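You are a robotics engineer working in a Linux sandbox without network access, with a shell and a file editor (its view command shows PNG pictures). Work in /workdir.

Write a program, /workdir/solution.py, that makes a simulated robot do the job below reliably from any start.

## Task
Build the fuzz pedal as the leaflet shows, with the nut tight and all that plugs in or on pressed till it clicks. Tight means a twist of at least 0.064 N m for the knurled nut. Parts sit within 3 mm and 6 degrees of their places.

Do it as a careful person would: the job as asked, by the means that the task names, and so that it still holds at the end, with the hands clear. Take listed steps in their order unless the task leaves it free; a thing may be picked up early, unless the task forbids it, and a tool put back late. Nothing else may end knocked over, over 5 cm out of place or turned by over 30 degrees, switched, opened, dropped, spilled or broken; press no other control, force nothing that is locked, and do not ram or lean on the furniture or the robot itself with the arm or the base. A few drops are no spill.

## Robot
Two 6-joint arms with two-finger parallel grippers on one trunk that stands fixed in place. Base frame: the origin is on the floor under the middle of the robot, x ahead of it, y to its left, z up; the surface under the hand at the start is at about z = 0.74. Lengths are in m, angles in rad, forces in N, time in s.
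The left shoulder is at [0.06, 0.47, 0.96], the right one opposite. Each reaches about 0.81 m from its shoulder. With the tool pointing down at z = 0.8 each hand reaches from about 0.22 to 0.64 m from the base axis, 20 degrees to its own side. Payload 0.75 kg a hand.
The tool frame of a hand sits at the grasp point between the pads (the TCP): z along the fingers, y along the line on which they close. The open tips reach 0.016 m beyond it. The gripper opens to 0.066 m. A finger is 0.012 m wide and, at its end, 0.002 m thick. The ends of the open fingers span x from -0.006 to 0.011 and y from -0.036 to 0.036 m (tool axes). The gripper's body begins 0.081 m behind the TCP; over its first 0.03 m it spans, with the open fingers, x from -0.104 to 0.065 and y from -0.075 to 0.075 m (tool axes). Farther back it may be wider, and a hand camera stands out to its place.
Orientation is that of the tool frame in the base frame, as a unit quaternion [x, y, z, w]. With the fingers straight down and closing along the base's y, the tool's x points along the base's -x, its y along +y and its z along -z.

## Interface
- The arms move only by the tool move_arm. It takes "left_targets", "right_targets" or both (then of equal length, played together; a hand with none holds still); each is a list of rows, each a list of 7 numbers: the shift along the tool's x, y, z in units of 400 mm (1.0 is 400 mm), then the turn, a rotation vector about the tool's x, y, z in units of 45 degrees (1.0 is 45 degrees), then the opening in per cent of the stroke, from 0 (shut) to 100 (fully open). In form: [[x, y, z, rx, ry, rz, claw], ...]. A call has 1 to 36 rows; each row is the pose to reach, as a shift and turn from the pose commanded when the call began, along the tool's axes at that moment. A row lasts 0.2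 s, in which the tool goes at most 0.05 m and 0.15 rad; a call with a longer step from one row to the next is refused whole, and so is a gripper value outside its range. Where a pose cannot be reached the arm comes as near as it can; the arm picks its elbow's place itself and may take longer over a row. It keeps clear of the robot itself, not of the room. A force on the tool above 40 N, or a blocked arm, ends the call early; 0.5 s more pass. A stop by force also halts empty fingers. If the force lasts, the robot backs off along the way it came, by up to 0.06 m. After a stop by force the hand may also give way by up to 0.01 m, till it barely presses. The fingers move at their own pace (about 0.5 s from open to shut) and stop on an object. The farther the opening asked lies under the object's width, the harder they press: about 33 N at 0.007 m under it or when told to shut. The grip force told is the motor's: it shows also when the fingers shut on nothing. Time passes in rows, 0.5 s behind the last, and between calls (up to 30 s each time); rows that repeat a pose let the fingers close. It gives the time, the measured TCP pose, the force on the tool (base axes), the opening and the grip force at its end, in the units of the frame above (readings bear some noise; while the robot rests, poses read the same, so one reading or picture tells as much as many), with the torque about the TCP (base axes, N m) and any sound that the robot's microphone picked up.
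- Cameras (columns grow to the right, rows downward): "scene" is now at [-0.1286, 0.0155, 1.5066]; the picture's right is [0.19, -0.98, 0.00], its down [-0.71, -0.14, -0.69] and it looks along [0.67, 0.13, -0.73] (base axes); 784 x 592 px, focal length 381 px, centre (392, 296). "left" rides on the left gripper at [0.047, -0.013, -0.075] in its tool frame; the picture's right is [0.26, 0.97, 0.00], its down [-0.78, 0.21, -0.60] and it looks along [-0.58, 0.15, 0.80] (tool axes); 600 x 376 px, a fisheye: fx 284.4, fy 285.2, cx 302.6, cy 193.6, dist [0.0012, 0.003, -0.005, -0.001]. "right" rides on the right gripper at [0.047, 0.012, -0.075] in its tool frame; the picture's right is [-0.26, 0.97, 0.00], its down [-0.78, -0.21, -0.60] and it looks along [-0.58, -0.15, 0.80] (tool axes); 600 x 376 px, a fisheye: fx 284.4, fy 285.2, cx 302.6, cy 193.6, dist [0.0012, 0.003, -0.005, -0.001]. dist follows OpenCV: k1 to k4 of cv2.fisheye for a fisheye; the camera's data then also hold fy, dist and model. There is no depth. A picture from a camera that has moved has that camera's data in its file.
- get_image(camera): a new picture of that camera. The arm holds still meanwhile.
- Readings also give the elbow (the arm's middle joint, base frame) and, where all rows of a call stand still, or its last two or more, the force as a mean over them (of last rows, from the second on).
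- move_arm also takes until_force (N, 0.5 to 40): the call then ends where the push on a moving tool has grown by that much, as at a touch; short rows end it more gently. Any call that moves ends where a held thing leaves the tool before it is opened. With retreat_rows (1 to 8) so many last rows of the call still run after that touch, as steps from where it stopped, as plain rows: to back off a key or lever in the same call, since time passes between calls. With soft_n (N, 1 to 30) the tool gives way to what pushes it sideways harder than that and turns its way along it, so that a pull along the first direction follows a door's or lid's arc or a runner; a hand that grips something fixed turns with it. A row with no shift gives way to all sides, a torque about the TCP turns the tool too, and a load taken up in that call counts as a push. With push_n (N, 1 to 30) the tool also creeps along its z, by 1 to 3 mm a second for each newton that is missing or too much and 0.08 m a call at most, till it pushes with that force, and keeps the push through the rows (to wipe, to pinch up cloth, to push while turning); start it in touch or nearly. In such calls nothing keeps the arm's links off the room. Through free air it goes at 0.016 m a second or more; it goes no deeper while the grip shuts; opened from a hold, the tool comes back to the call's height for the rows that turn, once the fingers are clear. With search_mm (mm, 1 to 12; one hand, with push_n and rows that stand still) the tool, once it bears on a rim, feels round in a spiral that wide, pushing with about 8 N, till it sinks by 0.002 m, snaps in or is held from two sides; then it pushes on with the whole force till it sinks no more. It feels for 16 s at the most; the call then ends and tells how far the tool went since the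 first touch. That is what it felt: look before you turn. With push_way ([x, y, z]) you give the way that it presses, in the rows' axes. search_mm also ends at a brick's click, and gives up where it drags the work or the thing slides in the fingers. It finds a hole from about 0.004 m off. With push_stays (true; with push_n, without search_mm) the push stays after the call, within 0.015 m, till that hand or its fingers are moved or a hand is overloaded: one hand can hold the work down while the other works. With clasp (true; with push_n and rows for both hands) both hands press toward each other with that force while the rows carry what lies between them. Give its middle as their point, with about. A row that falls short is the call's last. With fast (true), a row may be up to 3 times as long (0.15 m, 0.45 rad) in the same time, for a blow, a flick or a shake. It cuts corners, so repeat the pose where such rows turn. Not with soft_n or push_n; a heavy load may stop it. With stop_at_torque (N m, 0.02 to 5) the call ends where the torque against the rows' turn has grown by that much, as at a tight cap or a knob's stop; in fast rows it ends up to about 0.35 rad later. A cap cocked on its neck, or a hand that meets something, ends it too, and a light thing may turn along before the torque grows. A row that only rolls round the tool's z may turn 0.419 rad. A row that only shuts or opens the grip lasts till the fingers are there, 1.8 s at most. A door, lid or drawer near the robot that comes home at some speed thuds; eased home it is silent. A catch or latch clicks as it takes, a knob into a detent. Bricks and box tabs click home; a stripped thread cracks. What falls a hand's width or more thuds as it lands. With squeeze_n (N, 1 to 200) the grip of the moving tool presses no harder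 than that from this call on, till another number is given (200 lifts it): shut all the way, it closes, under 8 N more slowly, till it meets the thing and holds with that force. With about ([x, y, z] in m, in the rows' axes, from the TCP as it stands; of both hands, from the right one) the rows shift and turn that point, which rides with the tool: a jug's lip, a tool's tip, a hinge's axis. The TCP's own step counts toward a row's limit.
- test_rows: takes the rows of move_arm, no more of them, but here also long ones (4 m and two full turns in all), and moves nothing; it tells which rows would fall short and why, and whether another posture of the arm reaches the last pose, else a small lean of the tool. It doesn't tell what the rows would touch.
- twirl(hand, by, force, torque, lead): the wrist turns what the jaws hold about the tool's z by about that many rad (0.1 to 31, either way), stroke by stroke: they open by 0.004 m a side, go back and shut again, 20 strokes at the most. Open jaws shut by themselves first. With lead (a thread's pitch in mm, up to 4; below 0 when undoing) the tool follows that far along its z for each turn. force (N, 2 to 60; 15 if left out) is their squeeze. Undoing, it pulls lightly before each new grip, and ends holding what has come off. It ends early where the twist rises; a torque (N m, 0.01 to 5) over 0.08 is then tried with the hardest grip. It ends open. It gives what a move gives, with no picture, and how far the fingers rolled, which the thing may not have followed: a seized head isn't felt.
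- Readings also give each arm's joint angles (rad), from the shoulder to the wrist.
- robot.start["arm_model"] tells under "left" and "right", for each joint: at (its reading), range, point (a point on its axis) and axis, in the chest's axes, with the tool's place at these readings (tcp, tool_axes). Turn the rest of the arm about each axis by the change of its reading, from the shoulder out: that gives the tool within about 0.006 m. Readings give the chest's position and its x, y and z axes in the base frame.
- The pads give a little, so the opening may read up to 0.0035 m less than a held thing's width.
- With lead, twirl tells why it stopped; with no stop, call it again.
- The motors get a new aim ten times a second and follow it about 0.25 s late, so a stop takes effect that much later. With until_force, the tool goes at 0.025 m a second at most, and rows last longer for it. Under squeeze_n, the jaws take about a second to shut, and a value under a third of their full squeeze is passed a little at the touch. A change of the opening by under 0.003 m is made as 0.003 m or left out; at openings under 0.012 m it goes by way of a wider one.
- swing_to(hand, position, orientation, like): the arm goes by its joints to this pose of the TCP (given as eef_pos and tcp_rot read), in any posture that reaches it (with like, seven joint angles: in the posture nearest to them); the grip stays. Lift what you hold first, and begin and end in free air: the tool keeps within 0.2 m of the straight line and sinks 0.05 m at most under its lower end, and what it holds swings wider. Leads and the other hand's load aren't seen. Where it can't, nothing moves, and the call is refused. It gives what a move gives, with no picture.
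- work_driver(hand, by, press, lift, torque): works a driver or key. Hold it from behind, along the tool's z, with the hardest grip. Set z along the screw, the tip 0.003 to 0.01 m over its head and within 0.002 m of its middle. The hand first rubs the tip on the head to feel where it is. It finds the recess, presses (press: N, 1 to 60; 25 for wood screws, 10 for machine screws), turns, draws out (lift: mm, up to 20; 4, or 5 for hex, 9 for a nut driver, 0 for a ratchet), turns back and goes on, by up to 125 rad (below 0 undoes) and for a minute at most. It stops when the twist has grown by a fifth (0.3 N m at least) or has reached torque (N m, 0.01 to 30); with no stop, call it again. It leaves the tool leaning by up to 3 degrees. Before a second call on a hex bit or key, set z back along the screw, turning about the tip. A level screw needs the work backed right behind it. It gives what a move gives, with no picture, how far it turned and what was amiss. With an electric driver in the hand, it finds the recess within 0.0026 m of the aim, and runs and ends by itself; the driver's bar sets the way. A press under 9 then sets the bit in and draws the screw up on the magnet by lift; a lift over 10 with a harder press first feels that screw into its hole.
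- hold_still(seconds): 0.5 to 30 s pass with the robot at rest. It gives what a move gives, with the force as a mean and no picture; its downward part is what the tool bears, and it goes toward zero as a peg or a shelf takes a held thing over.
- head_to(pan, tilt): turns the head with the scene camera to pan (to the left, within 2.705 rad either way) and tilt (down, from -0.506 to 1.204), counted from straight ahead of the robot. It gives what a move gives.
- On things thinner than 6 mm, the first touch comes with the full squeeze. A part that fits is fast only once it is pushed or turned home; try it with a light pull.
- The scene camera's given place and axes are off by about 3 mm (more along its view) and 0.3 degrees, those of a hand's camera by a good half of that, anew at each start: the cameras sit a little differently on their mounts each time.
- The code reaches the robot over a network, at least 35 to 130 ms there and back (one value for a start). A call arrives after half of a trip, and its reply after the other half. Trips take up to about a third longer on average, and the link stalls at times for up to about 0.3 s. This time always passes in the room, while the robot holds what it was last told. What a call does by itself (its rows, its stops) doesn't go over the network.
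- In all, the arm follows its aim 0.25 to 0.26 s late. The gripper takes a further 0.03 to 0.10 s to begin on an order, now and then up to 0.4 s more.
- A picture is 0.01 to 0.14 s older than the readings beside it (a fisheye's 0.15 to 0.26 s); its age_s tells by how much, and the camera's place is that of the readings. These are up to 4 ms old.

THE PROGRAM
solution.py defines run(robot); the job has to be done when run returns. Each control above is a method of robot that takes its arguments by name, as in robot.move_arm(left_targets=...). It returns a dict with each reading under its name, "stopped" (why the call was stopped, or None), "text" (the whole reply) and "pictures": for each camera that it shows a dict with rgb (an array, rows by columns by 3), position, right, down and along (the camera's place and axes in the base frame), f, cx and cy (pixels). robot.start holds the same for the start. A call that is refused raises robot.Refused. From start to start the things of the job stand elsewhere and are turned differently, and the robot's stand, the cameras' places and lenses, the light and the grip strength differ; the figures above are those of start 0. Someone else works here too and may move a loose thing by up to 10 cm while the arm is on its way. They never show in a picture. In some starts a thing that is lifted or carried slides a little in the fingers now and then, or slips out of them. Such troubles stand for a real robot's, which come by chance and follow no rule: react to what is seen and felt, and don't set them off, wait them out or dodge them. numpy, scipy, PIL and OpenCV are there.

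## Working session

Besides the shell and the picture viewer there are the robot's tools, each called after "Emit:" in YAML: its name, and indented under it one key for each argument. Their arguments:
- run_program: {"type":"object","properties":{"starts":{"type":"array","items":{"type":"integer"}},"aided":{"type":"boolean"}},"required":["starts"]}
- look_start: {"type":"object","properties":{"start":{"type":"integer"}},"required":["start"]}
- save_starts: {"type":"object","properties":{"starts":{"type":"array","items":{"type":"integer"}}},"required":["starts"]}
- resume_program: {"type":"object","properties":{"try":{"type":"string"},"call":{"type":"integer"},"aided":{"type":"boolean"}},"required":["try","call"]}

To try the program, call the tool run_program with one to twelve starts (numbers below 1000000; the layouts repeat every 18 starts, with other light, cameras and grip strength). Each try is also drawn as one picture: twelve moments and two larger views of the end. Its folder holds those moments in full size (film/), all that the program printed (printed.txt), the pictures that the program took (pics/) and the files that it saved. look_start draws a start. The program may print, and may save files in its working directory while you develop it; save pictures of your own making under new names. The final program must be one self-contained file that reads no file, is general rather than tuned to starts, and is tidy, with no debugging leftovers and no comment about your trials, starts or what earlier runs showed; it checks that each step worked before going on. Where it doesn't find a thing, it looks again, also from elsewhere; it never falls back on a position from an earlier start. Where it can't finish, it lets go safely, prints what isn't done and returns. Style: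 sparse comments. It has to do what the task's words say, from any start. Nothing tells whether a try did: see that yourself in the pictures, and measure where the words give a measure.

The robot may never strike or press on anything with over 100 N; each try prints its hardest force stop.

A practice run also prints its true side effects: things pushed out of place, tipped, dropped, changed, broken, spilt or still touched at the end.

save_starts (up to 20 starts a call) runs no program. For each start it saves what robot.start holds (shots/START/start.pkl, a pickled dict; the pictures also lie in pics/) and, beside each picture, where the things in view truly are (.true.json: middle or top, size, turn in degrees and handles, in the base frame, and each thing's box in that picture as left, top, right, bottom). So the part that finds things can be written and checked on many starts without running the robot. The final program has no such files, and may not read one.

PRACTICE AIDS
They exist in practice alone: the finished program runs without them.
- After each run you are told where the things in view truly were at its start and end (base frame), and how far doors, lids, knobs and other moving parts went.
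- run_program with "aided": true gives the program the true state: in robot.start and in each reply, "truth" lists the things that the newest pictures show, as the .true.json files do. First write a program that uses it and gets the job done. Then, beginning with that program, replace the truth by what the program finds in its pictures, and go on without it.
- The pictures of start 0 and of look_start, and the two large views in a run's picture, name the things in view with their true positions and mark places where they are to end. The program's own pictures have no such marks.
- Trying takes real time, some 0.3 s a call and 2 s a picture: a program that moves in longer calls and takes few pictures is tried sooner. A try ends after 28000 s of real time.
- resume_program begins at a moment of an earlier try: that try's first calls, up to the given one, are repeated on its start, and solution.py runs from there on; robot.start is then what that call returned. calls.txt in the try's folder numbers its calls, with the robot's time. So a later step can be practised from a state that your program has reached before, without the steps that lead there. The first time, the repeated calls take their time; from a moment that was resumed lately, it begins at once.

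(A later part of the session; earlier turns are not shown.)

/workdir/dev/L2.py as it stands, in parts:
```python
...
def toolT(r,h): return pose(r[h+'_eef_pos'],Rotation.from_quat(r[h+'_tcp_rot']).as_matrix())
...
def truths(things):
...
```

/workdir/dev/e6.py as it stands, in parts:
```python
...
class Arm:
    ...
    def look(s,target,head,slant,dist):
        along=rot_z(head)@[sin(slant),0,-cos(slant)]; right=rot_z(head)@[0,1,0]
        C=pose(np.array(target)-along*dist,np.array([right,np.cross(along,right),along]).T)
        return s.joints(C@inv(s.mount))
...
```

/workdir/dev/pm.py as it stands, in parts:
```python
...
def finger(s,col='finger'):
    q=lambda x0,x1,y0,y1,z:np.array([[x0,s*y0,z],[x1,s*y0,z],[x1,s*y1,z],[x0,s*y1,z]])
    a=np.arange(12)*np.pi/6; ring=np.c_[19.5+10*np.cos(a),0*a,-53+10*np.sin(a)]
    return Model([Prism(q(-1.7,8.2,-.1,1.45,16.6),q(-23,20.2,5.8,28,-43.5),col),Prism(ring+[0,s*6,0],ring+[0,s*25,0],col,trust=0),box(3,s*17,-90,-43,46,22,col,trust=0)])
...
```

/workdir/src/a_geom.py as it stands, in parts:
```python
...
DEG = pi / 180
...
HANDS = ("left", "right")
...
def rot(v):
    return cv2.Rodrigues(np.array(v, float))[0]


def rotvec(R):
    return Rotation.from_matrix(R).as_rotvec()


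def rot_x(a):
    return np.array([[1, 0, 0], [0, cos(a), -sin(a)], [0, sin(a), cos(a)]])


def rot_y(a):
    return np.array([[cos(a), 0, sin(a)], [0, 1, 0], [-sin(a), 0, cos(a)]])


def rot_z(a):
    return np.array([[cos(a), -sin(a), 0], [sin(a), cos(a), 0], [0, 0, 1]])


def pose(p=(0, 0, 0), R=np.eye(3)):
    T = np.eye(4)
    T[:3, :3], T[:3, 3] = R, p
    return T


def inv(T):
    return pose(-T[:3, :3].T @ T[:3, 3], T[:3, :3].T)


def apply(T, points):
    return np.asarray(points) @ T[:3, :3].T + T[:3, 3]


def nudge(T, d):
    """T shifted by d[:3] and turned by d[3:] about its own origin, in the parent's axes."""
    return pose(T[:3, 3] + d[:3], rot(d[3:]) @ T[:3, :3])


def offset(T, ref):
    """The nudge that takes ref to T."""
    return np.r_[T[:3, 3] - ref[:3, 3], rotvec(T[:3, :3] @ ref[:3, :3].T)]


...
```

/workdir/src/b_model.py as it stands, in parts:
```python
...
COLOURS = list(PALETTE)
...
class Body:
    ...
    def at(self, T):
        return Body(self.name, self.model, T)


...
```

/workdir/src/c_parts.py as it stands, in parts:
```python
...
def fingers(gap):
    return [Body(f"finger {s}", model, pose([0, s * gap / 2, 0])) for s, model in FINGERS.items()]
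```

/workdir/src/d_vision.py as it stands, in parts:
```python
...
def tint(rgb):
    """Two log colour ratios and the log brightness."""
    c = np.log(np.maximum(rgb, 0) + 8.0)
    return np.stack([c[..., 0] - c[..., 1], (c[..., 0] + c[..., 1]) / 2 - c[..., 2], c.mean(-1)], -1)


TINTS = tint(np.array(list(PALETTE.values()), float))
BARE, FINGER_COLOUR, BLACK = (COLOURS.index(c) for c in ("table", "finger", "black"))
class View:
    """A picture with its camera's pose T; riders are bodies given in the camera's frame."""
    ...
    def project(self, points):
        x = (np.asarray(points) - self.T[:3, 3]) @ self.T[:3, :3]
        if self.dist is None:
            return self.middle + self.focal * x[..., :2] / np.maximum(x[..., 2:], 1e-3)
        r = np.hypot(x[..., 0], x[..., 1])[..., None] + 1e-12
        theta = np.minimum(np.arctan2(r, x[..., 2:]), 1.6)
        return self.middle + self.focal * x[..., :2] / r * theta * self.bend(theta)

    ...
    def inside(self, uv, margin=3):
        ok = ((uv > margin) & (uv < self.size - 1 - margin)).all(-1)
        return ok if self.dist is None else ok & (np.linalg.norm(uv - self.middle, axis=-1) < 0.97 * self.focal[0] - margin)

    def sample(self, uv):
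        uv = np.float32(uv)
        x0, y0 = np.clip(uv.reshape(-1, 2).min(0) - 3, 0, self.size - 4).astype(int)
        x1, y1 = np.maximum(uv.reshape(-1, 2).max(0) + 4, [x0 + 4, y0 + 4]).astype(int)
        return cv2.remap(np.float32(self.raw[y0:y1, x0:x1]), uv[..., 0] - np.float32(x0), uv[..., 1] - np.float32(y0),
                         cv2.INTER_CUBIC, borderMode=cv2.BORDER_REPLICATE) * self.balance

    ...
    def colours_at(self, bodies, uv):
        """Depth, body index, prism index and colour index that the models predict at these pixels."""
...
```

Emit:
run_program:
  starts: [101,102,103,104,105,106]
  aided: true

```text
start 101: the program ran to its end; ended at 116 s after 78 calls; force stops 0; side effects: none; picture: runs/009_start101/film.png
truly, at the start (base frame, m): pedal base middle [0.444, 0.069, 0.75], turned 65.0 degrees; pedal cover middle [0.49, -0.043, 0.755], turned -92.0 degrees; switch washer middle [0.654, -0.075, 0.754], turned -96.0 degrees; circuit board middle [0.49, 0.185, 0.756], turned -94.0 degrees; pedal battery middle [0.359, -0.046, 0.748], turned -26.0 degrees; transistor middle [0.354, 0.279, 0.745], turned -67.0 degrees; transistor middle [0.536, 0.271, 0.745], turned -79.0 degrees; white jack socket middle [0.588, 0.247, 0.747], turned -34.0 degrees; black jack socket middle [0.648, 0.264, 0.747], turned -84.0 degrees; red potentiometer middle [0.603, 0.141, 0.748], turned 67.0 degrees; yellow potentiometer middle [0.569, 0.335, 0.748], turned 158.0 degrees; blue potentiometer middle [0.372, 0.232, 0.748], turned -127.0 degrees; foot switch middle [0.318, 0.184, 0.748], turned -169.0 degrees; knurled nut middle [0.645, 0.051, 0.744], turned -124.0 degrees; red knob middle [0.622, -0.236, 0.748], turned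 -59.0 degrees; yellow knob middle [0.596, -0.004, 0.748], turned -65.0 degrees
truly, at the end (base frame, m): pedal base middle [0.444, 0.069, 0.75], turned 65.0 degrees; pedal cover middle [0.49, -0.043, 0.755], turned -92.0 degrees; switch washer middle [0.654, -0.075, 0.754], turned -96.0 degrees; circuit board middle [0.49, 0.185, 0.756], turned -94.0 degrees; pedal battery middle [0.359, -0.046, 0.748], turned -26.0 degrees; transistor middle [0.354, 0.279, 0.745], turned -67.0 degrees; transistor middle [0.536, 0.271, 0.745], turned -79.0 degrees; white jack socket middle [0.588, 0.247, 0.747], turned -34.0 degrees; black jack socket middle [0.648, 0.264, 0.747], turned -84.0 degrees; red potentiometer middle [0.603, 0.141, 0.748], turned 67.0 degrees; yellow potentiometer middle [0.569, 0.335, 0.748], turned 158.0 degrees; blue potentiometer middle [0.372, 0.232, 0.748], turned -127.0 degrees; foot switch middle [0.318, 0.184, 0.748], turned -169.0 degrees; knurled nut middle [0.645, 0.051, 0.744], turned -124.0 degrees; red knob middle [0.622, -0.236, 0.748], turned -59.0 degrees; yellow knob middle [0.596, -0.004, 0.748], turned -65.0 degrees

start 102: the program ran to its end; ended at 114 s after 78 calls; force stops 0; side effects: none; picture: runs/009_start102/film.png
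truly, at the start (base frame, m): pedal base middle [0.467, -0.163, 0.75], turned -89.0 degrees; pedal cover middle [0.492, -0.248, 0.755], turned -90.0 degrees; switch washer middle [0.46, -0.354, 0.754], turned -71.0 degrees; circuit board middle [0.477, -0.064, 0.756], turned -113.0 degrees; pedal battery middle [0.628, -0.106, 0.748], turned 50.0 degrees; transistor middle [0.398, 0.172, 0.745], turned 148.0 degrees; transistor middle [0.333, 0.132, 0.745], turned 168.0 degrees; white jack socket middle [0.574, -0.121, 0.747], turned 56.0 degrees; black jack socket middle [0.471, 0.159, 0.747], turned -50.0 degrees; red potentiometer middle [0.65, 0.123, 0.748], turned 19.0 degrees; yellow potentiometer middle [0.565, 0.083, 0.748], turned -156.0 degrees; blue potentiometer middle [0.477, 0.069, 0.748], turned -13.0 degrees; foot switch middle [0.34, 0.071, 0.748], turned -170.0 degrees; knurled nut middle [0.56, -0.422, 0.744], turned 158.0 degrees; red knob middle [0.326, -0.272, 0.748], turned 88.0 degrees; yellow knob middle [0.542, -0.306, 0.748], turned 157.0 degrees
truly, at the end (base frame, m): pedal base middle [0.467, -0.163, 0.75], turned -89.0 degrees; pedal cover middle [0.492, -0.248, 0.755], turned -90.0 degrees; switch washer middle [0.46, -0.354, 0.754], turned -71.0 degrees; circuit board middle [0.477, -0.064, 0.756], turned -113.0 degrees; pedal battery middle [0.628, -0.106, 0.748], turned 50.0 degrees; transistor middle [0.398, 0.172, 0.745], turned 148.0 degrees; transistor middle [0.333, 0.132, 0.745], turned 168.0 degrees; white jack socket middle [0.574, -0.121, 0.747], turned 56.0 degrees; black jack socket middle [0.471, 0.159, 0.747], turned -50.0 degrees; red potentiometer middle [0.65, 0.123, 0.748], turned 19.0 degrees; yellow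 potentiometer middle [0.565, 0.083, 0.748], turned -156.0 degrees; blue potentiometer middle [0.477, 0.069, 0.748], turned -13.0 degrees; foot switch middle [0.34, 0.071, 0.748], turned -170.0 degrees; knurled nut middle [0.56, -0.422, 0.744], turned 158.0 degrees; red knob middle [0.326, -0.272, 0.748], turned 88.0 degrees; yellow knob middle [0.542, -0.306, 0.748], turned 157.0 degrees

start 103: the program ran to its end; ended at 113 s after 78 calls; force stops 0; side effects: none; picture: runs/009_start103/film.png
truly, at the start (base frame, m): pedal base middle [0.398, -0.12, 0.75], turned -90.0 degrees; pedal cover middle [0.419, -0.221, 0.755], turned -95.0 degrees; switch washer middle [0.471, -0.315, 0.754], turned -87.0 degrees; circuit board middle [0.419, -0.044, 0.756], turned -88.0 degrees; pedal battery middle [0.396, 0.1, 0.748], turned -49.0 degrees; transistor middle [0.237, 0.093, 0.745], turned 95.0 degrees; transistor middle [0.212, -0.039, 0.745], turned 36.0 degrees; white jack socket middle [0.425, 0.015, 0.747], turned 12.0 degrees; black jack socket middle [0.522, -0.018, 0.747], turned 18.0 degrees; red potentiometer middle [0.327, 0.025, 0.748], turned 157.0 degrees; yellow potentiometer middle [0.329, 0.11, 0.748], turned -12.0 degrees; blue potentiometer middle [0.246, 0.129, 0.748], turned -165.0 degrees; foot switch middle [0.516, -0.134, 0.748], turned -76.0 degrees; knurled nut middle [0.393, -0.287, 0.744], turned -19.0 degrees; red knob middle [0.431, -0.403, 0.748], turned 140.0 degrees; yellow knob middle [0.529, -0.265, 0.748], turned -113.0 degrees
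truly, at the end (base frame, m): pedal base middle [0.398, -0.12, 0.75], turned -90.0 degrees; pedal cover middle [0.419, -0.221, 0.755], turned -95.0 degrees; switch washer middle [0.471, -0.315, 0.754], turned -87.0 degrees; circuit board middle [0.419, -0.044, 0.756], turned -88.0 degrees; pedal battery middle [0.396, 0.1, 0.748], turned -49.0 degrees; transistor middle [0.237, 0.093, 0.745], turned 95.0 degrees; white jack socket middle [0.425, 0.015, 0.747], turned 12.0 degrees; black jack socket middle [0.522, -0.018, 0.747], turned 18.0 degrees; red potentiometer middle [0.327, 0.025, 0.748], turned 157.0 degrees; yellow potentiometer middle [0.329, 0.11, 0.748], turned -12.0 degrees; blue potentiometer middle [0.246, 0.129, 0.748], turned -165.0 degrees; foot switch middle [0.516, -0.134, 0.748], turned -76.0 degrees; knurled nut middle [0.393, -0.287, 0.744], turned -19.0 degrees; red knob middle [0.431, -0.403, 0.748], turned 140.0 degrees; yellow knob middle [0.529, -0.265, 0.748], turned -113.0 degrees; blue knob middle [0.291, -0.072, 0.748], turned 53.0 degrees

start 104: the program ran to its end; ended at 114 s after 78 calls; force stops 0; side effects: none; picture: runs/009_start104/film.png
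truly, at the start (base frame, m): pedal base middle [0.448, -0.029, 0.75], turned -95.0 degrees; pedal cover middle [0.45, -0.141, 0.755], turned -92.0 degrees; switch washer middle [0.509, -0.262, 0.754], turned -95.0 degrees; circuit board middle [0.476, 0.102, 0.756], turned -90.0 degrees; pedal battery middle [0.286, 0.044, 0.748], turned -92.0 degrees; transistor middle [0.531, 0.194, 0.745], turned 131.0 degrees; transistor middle [0.61, 0.267, 0.745], turned 57.0 degrees; white jack socket middle [0.515, 0.037, 0.747], turned -37.0 degrees; black jack socket middle [0.577, -0.106, 0.747], turned -117.0 degrees; red potentiometer middle [0.33, 0.216, 0.748], turned -110.0 degrees; yellow potentiometer middle [0.349, 0.061, 0.748], turned 174.0 degrees; blue potentiometer middle [0.38, 0.16, 0.748], turned -167.0 degrees; foot switch middle [0.337, -0.152, 0.748], turned -78.0 degrees; knurled nut middle [0.341, -0.257, 0.744], turned 126.0 degrees; red knob middle [0.453, -0.27, 0.748], turned -64.0 degrees; yellow knob middle [0.356, -0.205, 0.748], turned -82.0 degrees
truly, at the end (base frame, m): pedal base middle [0.448, -0.029, 0.75], turned -95.0 degrees; pedal cover middle [0.45, -0.141, 0.755], turned -92.0 degrees; switch washer middle [0.509, -0.262, 0.754], turned -95.0 degrees; circuit board middle [0.476, 0.102, 0.756], turned -90.0 degrees; pedal battery middle [0.286, 0.044, 0.748], turned -92.0 degrees; transistor middle [0.531, 0.194, 0.745], turned 131.0 degrees; transistor middle [0.61, 0.267, 0.745], turned 57.0 degrees; white jack socket middle [0.515, 0.037, 0.747], turned -37.0 degrees; black jack socket middle [0.577, -0.106, 0.747], turned -117.0 degrees; red potentiometer middle [0.33, 0.216, 0.748], turned -110.0 degrees; yellow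 potentiometer middle [0.349, 0.061, 0.748], turned 174.0 degrees; blue potentiometer middle [0.38, 0.16, 0.748], turned -167.0 degrees; foot switch middle [0.337, -0.152, 0.748], turned -78.0 degrees; knurled nut middle [0.341, -0.257, 0.744], turned 126.0 degrees; red knob middle [0.453, -0.27, 0.748], turned -64.0 degrees; yellow knob middle [0.356, -0.205, 0.748], turned -82.0 degrees

start 105: the program ran to its end; ended at 111 s after 78 calls; force stops 0; side effects: none; picture: runs/009_start105/film.png
truly, at the start (base frame, m): pedal base middle [0.287, -0.105, 0.75], turned 5.0 degrees; pedal cover middle [0.47, -0.148, 0.755], turned -91.0 degrees; switch washer middle [0.523, -0.236, 0.754], turned -73.0 degrees; circuit board middle [0.489, 0.093, 0.756], turned -98.0 degrees; pedal battery middle [0.416, 0.231, 0.748], turned 29.0 degrees; transistor middle [0.333, 0.167, 0.745], turned -110.0 degrees; transistor middle [0.446, -0.058, 0.745], turned -61.0 degrees; white jack socket middle [0.262, 0.092, 0.747], turned -18.0 degrees; black jack socket middle [0.494, 0.171, 0.747], turned 3.0 degrees; red potentiometer middle [0.579, 0.142, 0.748], turned 71.0 degrees; yellow potentiometer middle [0.433, 0.013, 0.748], turned -177.0 degrees; blue potentiometer middle [0.348, 0.078, 0.748], turned -52.0 degrees; foot switch middle [0.511, 0.239, 0.748], turned 83.0 degrees; knurled nut middle [0.549, -0.309, 0.744], turned 135.0 degrees; red knob middle [0.38, -0.076, 0.748], turned -177.0 degrees; yellow knob middle [0.435, -0.306, 0.748], turned -178.0 degrees
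truly, at the end (base frame, m): pedal base middle [0.287, -0.105, 0.75], turned 5.0 degrees; pedal cover middle [0.47, -0.148, 0.755], turned -91.0 degrees; circuit board middle [0.489, 0.093, 0.756], turned -98.0 degrees; pedal battery middle [0.416, 0.231, 0.748], turned 29.0 degrees; transistor middle [0.446, -0.058, 0.745], turned -61.0 degrees; white jack socket middle [0.262, 0.092, 0.747], turned -18.0 degrees; black jack socket middle [0.494, 0.171, 0.747], turned 3.0 degrees; red potentiometer middle [0.579, 0.142, 0.748], turned 71.0 degrees; yellow potentiometer middle [0.433, 0.013, 0.748], turned -177.0 degrees; blue potentiometer middle [0.348, 0.078, 0.748], turned -52.0 degrees; foot switch middle [0.511, 0.239, 0.748], turned 83.0 degrees; knurled nut middle [0.549, -0.309, 0.744], turned 135.0 degrees; red knob middle [0.38, -0.076, 0.748], turned -177.0 degrees; yellow knob middle [0.435, -0.306, 0.748], turned -178.0 degrees; blue knob middle [0.342, 0.024, 0.748], turned -61.0 degrees; switch topper middle [0.452, -0.211, 0.746], turned 45.0 degrees

start 106: the program ran to its end; ended at 112 s after 78 calls; force stops 0; side effects: none; picture: runs/009_start106/film.png
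truly, at the start (base frame, m): pedal base middle [0.442, -0.09, 0.75], turned -90.0 degrees; pedal cover middle [0.44, -0.18, 0.755], turned -81.0 degrees; switch washer middle [0.491, -0.258, 0.754], turned -85.0 degrees; circuit board middle [0.433, 0.014, 0.756], turned -110.0 degrees; pedal battery middle [0.279, -0.038, 0.748], turned 138.0 degrees; transistor middle [0.475, 0.175, 0.745], turned -37.0 degrees; transistor middle [0.534, 0.142, 0.745], turned 10.0 degrees; white jack socket middle [0.319, 0.076, 0.747], turned 12.0 degrees; black jack socket middle [0.371, 0.168, 0.747], turned 139.0 degrees; red potentiometer middle [0.562, -0.042, 0.748], turned 34.0 degrees; yellow potentiometer middle [0.426, 0.105, 0.748], turned 38.0 degrees; blue potentiometer middle [0.558, 0.034, 0.748], turned -69.0 degrees; foot switch middle [0.567, 0.222, 0.748], turned -1.0 degrees; knurled nut middle [0.371, -0.267, 0.744], turned -155.0 degrees; red knob middle [0.499, -0.323, 0.748], turned 142.0 degrees; yellow knob middle [0.549, -0.151, 0.748], turned -51.0 degrees
truly, at the end (base frame, m): pedal base middle [0.442, -0.09, 0.75], turned -90.0 degrees; pedal cover middle [0.44, -0.18, 0.755], turned -81.0 degrees; circuit board middle [0.433, 0.014, 0.756], turned -110.0 degrees; pedal battery middle [0.279, -0.038, 0.748], turned 138.0 degrees; transistor middle [0.475, 0.175, 0.745], turned -37.0 degrees; transistor middle [0.534, 0.142, 0.745], turned 10.0 degrees; white jack socket middle [0.319, 0.076, 0.747], turned 12.0 degrees; black jack socket middle [0.371, 0.168, 0.747], turned 139.0 degrees; red potentiometer middle [0.562, -0.042, 0.748], turned 34.0 degrees; yellow potentiometer middle [0.426, 0.105, 0.748], turned 38.0 degrees; blue potentiometer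 middle [0.558, 0.034, 0.748], turned -69.0 degrees; foot switch middle [0.567, 0.222, 0.748], turned -1.0 degrees; knurled nut middle [0.371, -0.267, 0.744], turned -155.0 degrees; red knob middle [0.499, -0.323, 0.748], turned 142.0 degrees; yellow knob middle [0.549, -0.151, 0.748], turned -51.0 degrees; blue knob middle [0.324, -0.237, 0.748], turned -50.0 degrees
```

```bash
cd /workdir; export OMP_NUM_THREADS=1; cat > src/f_arm.py <<'E'


# ---------------------------------------------------------------- arms

UPPER_ARM, UPPER_ARM_BEND, FOREARM, HAND_LENGTH = hypot(0.05955, 0.3), atan2(0.05955, 0.3), 0.3, 0.1997
WRIST_TO_TOOL = np.array([[0, 0, 1.0], [0, 1, 0], [-1, 0, 0]])
JOINT_LOW = np.array([-3.0, -1.7, 0.42, -2.2, 0.2, -2.95])
JOINT_HIGH = np.array([3.0, 1.17, 2.9, 2.2, 2.1, 2.95])
DOWN = np.diag([-1.0, 1, -1])
STROKE = 0.066


class Trouble(Exception):
    """Something did not go as planned."""


class Linkage:
    """An arm's kinematics, and what is known of the errors in its readings."""

    def __init__(self, hand, mount):
        self.hand, self.side = hand, 1 if hand == "right" else -1
        self.shoulder = np.array([0.06, -0.47 * self.side, 0.96])
        self.mount, self.offsets, self.balance = mount, np.zeros(6), np.ones(3)

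    def shift(self, step):
        self.offsets = self.offsets + step

    def forward(self, q):
        R = rot_z(self.side * q[0]) @ rot_y(q[1])
        p = self.shoulder + R @ [0.05955, 0, 0.3]
        R = R @ rot_y(q[2] - pi / 2)
        p = p + R[:, 0] * FOREARM
        R = R @ rot_x(self.side * q[3]) @ rot_y(q[4]) @ rot_x(self.side * q[5])
        return pose(p + R[:, 0] * HAND_LENGTH, R @ WRIST_TO_TOOL)

    def joints(self, T):
        x, y, z = T[:3, 3] - T[:3, 2] * HAND_LENGTH - self.shoulder
        span = min(max(hypot(x, y, z), 0.05), UPPER_ARM + FOREARM - 1e-6)
        lift = atan2(hypot(x, y), z) - acos((UPPER_ARM ** 2 + span ** 2 - FOREARM ** 2) / (2 * UPPER_ARM * span))
        bend = acos((span ** 2 - UPPER_ARM ** 2 - FOREARM ** 2) / (2 * UPPER_ARM * FOREARM))
        W = (rot_z(atan2(y, x)) @ rot_y(lift + bend - pi / 2)).T @ T[:3, :3] @ WRIST_TO_TOOL.T
        return np.array([self.side * atan2(y, x), lift - UPPER_ARM_BEND, bend + UPPER_ARM_BEND,
                         self.side * atan2(W[1, 0], -W[2, 0]), atan2(hypot(W[1, 0], W[2, 0]), W[0, 0]),
                         self.side * atan2(W[0, 1], W[0, 2])])

    def leeway(self, T):
        """How far the joints are from their limits at this pose; below zero it is out of reach."""
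        q = self.joints(T)
        return np.minimum(q - JOINT_LOW, JOINT_HIGH - q).min()

    def jacobian(self, q, rider=np.eye(4)):
        T = self.forward(q) @ rider
        return np.array([offset(self.forward(q + d * 1e-6) @ rider, T) * 1e6 for d in np.eye(6)]).T

    def camera(self, read):
        return self.forward(read + self.offsets) @ self.mount

    def view(self, picture, read, gap):
        view = View(picture, self.balance)
        view.arm, view.read, view.gap = self, read, gap
        self.refresh(view)
        return view

    def refresh(self, view):
        view.T, view.balance = self.camera(view.read), np.float32(self.balance)
        view.riders = [finger.at(inv(self.mount) @ finger.T) for finger in fingers(view.gap)]
E
cat >> dev/L2.py <<'E'
def loadsurvey(run):
    P=[x for x in pickle.load(open(f'/workdir/runs/{run}/survey.pkl','rb')) if x[0]!='scene']
    A={}; V=[]; things=[]
    for c,p,r in P:
        T=toolT(r,c)
        if c not in A: A[c]=Linkage(c,inv(T)@View(p).T)
        V.append(A[c].view(p,A[c].joints(T),r[c+'_finger_gap'])); things+=r.get('truth',[])
    return A,V,truths(things)
RUNS=['008_start3','008_start6','008_start8']+[f'009_start{n}' for n in range(101,107)]
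E
cat > /tmp/h.py <<'E'
exec(open('/workdir/dev/L2.py').read())
from collections import defaultdict
S=defaultdict(list)
for run in RUNS:
    A,V,TR=loadsurvey(run)
    G=np.stack(np.meshgrid(np.linspace(.3,.6,15),np.linspace(-.2,.2,15),[.74]),-1).reshape(-1,3)
    for h,a in A.items():
        px=[]
        for v in V:
            if v.arm is a:
                uv=v.project(G); uv=uv[v.inside(uv)]; 
                if len(uv): uv=uv[v.colours_at([],uv)[3]==BARE]
                if len(uv): px.append(v.sample(uv[None])[0])
        px=np.vstack(px); m=np.median(px.mean(1)); g=m*np.median(px/px.mean(1,keepdims=True).clip(1),0); a.balance=130/g; print(run,h,g)
    for v in V:
        v.arm.refresh(v); look=tint(v.raw*v.balance); sat=np.hypot(look[...,0],look[...,1]); hue=np.arctan2(look[...,1],look[...,0])
        lab,n=ndimage.label(ndimage.binary_opening((sat>.3)&(look[...,2]>3.4),iterations=2))
        if n==0: continue
        C=np.array(ndimage.center_of_mass(lab>0,lab,range(1,n+1)))[:,::-1]
        for k,T in TR:
            if KIT[k].key in('white','black','brass'): continue
            p=apply(T,KIT[k].model.centres[0]); uv=v.project(p)
            if not v.inside(uv,25) or v.colours_at([],uv[None])[3][0]!=BARE or np.linalg.norm(p-v.T[:3,3])>.35: continue
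            i=np.linalg.norm(C-uv,axis=1).argmin()
            if np.linalg.norm(C[i]-uv)<16: m=lab==i+1; S[k].append((np.median(hue[m])/DEG,np.median(sat[m]),np.median(look[...,2][m])))
for k in sorted(S): 
    x=np.array(S[k]); print(k,len(x),'hue',np.percentile(x[:,0],[3,25,50,75,97]),'sat',np.percentile(x[:,1],[3,50,97]),'lev',np.percentile(x[:,2],[3,50,97]))
print({c:(round(atan2(t[1],t[0])/DEG),round(hypot(t[0],t[1]),2)) for c,t in zip(COLOURS,TINTS)})
E
python3 /tmp/h.py
```

```text
Traceback (most recent call last):
  File "/tmp/h.py", line 5, in <module>
    A,V,TR=loadsurvey(run)
           ~~~~~~~~~~^^^^^
  File "<string>", line 35, in loadsurvey
  File "<string>", line 19, in toolT
KeyError: 'left_eef_pos'
```

```bash
cd /workdir; export OMP_NUM_THREADS=1; cat runs/005_start0/printed.txt | head -8; cat > /tmp/k.py <<'E'
exec(open('/workdir/dev/L2.py').read())
P=pickle.load(open('runs/009_start101/survey.pkl','rb')); print(P[0][2].keys(),P[0][1].keys())
np.set_printoptions(precision=2)
for h in HANDS:
    M=[]
    for n in range(18):
        d=pickle.load(open(f'shots/{n}/start.pkl','rb')); M.append(inv(toolT(d,h))@View(d['pictures'][h]).T)
    D=np.array([offset(m,M[0]) for m in M]); print(D.std(0)*1000); m=nudge(M[0],D.mean(0)); print(np.round(m[:3,3],5).tolist(),np.round(rotvec(m[:3,:3]),5).tolist())
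E
python3 /tmp/k.py
```

```text
100 0.066 0.066 0.0 4.5
75 0.0499 0.0499 0.0 5.7
50 0.0329 0.0329 0.1 7.2
25 0.0161 0.017 0.0 8.4
12 0.0081 0.0081 0.0 9.7
0 0.0 0.0 25.4 11.0
100 0.066 0.066 0.1 12.4
dict_keys(['stopped', 'taken', 'truth']) dict_keys(['position', 'right', 'down', 'along', 'f', 'cx', 'cy', 'fy', 'dist', 'model', 'age_s', 'rgb'])
[0.56 0.61 0.21 0.82 0.77 0.84]
[0.04705, -0.01248, -0.07482] [-0.54407, -0.41858, 1.26354]
[0.72 0.67 0.16 0.93 1.14 0.92]
[0.04716, 0.01247, -0.07579] [-0.4485, -0.58223, 1.75981]
```

```bash
cd /workdir; export OMP_NUM_THREADS=1; python3 - <<'E'
s=open('dev/L2.py').read()
s=s[:s.index('def loadsurvey')]+'''NOM={'left':pose([0.04705, -0.01248, -0.07482],rot([-0.54407, -0.41858, 1.26354])),'right':pose([0.04716, 0.01247, -0.07579],rot([-0.4485, -0.58223, 1.75981]))}
def loadsurvey(run):
    P=[x for x in pickle.load(open(f'/workdir/runs/{run}/survey.pkl','rb')) if x[0]!='scene']
    A={h:Linkage(h,NOM[h]) for h in HANDS}; V=[]; things=[]
    for c,p,r in P:
        k=sum(v.arm is A[c] for v in V)
        V.append(A[c].view(p,A[c].joints(View(p).T@inv(NOM[c])),.066*({10:.55,11:.22}.get(k,1)))); things+=r.get('truth',[])
    return A,V,truths(things)
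RUNS=['008_start3','008_start6','008_start8']+[f'009_start{n}' for n in range(101,107)]
'''
open('dev/L2.py','w').write(s)
E
python3 /tmp/h.py
```

```text
008_start3 left [121.18 113.71 101.26]
008_start3 right [115.17 112.82 101.4 ]
008_start6 left [155.52 140.17 119.26]
008_start6 right [176.32 168.   146.18]
008_start8 left [126.59 130.35 127.79]
008_start8 right [164.21 158.18 147.28]
009_start101 left [128.51 123.99 117.25]
009_start101 right [152.34 145.12 140.  ]
009_start102 left [131.83 128.46 117.23]
009_start102 right [144.97 127.65 110.96]
009_start103 left [147.07 137.37 124.41]
009_start103 right [164.19 148.69 133.96]
009_start104 left [143.92 136.27 120.58]
009_start104 right [143.37 132.83 119.07]
009_start105 left [129.17 128.66 119.91]
009_start105 right [132.4  132.54 126.74]
009_start106 left [132.53 117.82 104.17]
009_start106 right [137.1  125.84 110.63]
battery 38 hue [-138.66 -137.78 -137.15 -136.09 -131.7 ] sat [0.33 0.63 0.75] lev [3.83 4.51 4.75]
blue knob 35 hue [-116.21 -115.05 -114.03 -112.93 -111.2 ] sat [0.61 0.78 0.87] lev [3.9  4.26 4.69]
blue pot 47 hue [-116.27 -115.34 -114.5  -111.99 -108.57] sat [0.54 0.78 0.86] lev [4.   4.47 4.89]
board 45 hue [ 90.45 149.46 165.93 169.07 171.32] sat [0.37 0.68 0.81] lev [3.88 4.17 4.39]
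cap 11 hue [166.38 168.66 171.7  173.13 174.85] sat [0.64 0.9  0.94] lev [3.53 4.36 4.88]
cover 25 hue [52.49 56.63 58.89 62.16 62.91] sat [0.78 1.08 1.32] lev [4.49 4.62 4.83]
red knob 40 hue [29.56 30.13 30.62 31.36 32.43] sat [0.79 1.02 1.16] lev [4.   4.28 4.6 ]
red pot 33 hue [29.02 29.42 30.83 31.89 32.49] sat [0.85 1.03 1.21] lev [3.98 4.33 4.67]
switch 44 hue [-54.17 -51.44 -50.4  -49.28 -47.86] sat [0.38 0.53 0.6 ] lev [4.04 4.35 4.84]
transistor 1 87 hue [71.07 72.77 74.05 74.58 75.14] sat [0.59 0.8  0.93] lev [4.11 4.33 4.79]
yellow knob 34 hue [77.7  78.82 80.06 80.68 82.75] sat [0.6  1.09 1.21] lev [4.16 4.66 5.  ]
yellow pot 45 hue [79.55 80.49 81.2  81.73 82.36] sat [0.88 1.09 1.28] lev [4.22 4.66 4.97]
{'table': (0, 0.0), 'finger': (57, 0.11), 'black': (-90, 0.04), 'white': (74, 0.05), 'steel': (57, 0.02), 'plate': (57, 0.03), 'hole': (0, 0.0), 'red': (29, 1.48), 'yellow': (80, 1.38), 'blue': (-117, 1.0), 'purple': (-49, 0.76), 'green': (173, 1.25), 'board': (169, 0.72), 'gold': (72, 0.91), 'brass': (76, 1.25), 'orange': (62, 1.43), 'teal': (-141, 1.33), 'cream': (73, 0.19), 'wood': (64, 0.6)}
```

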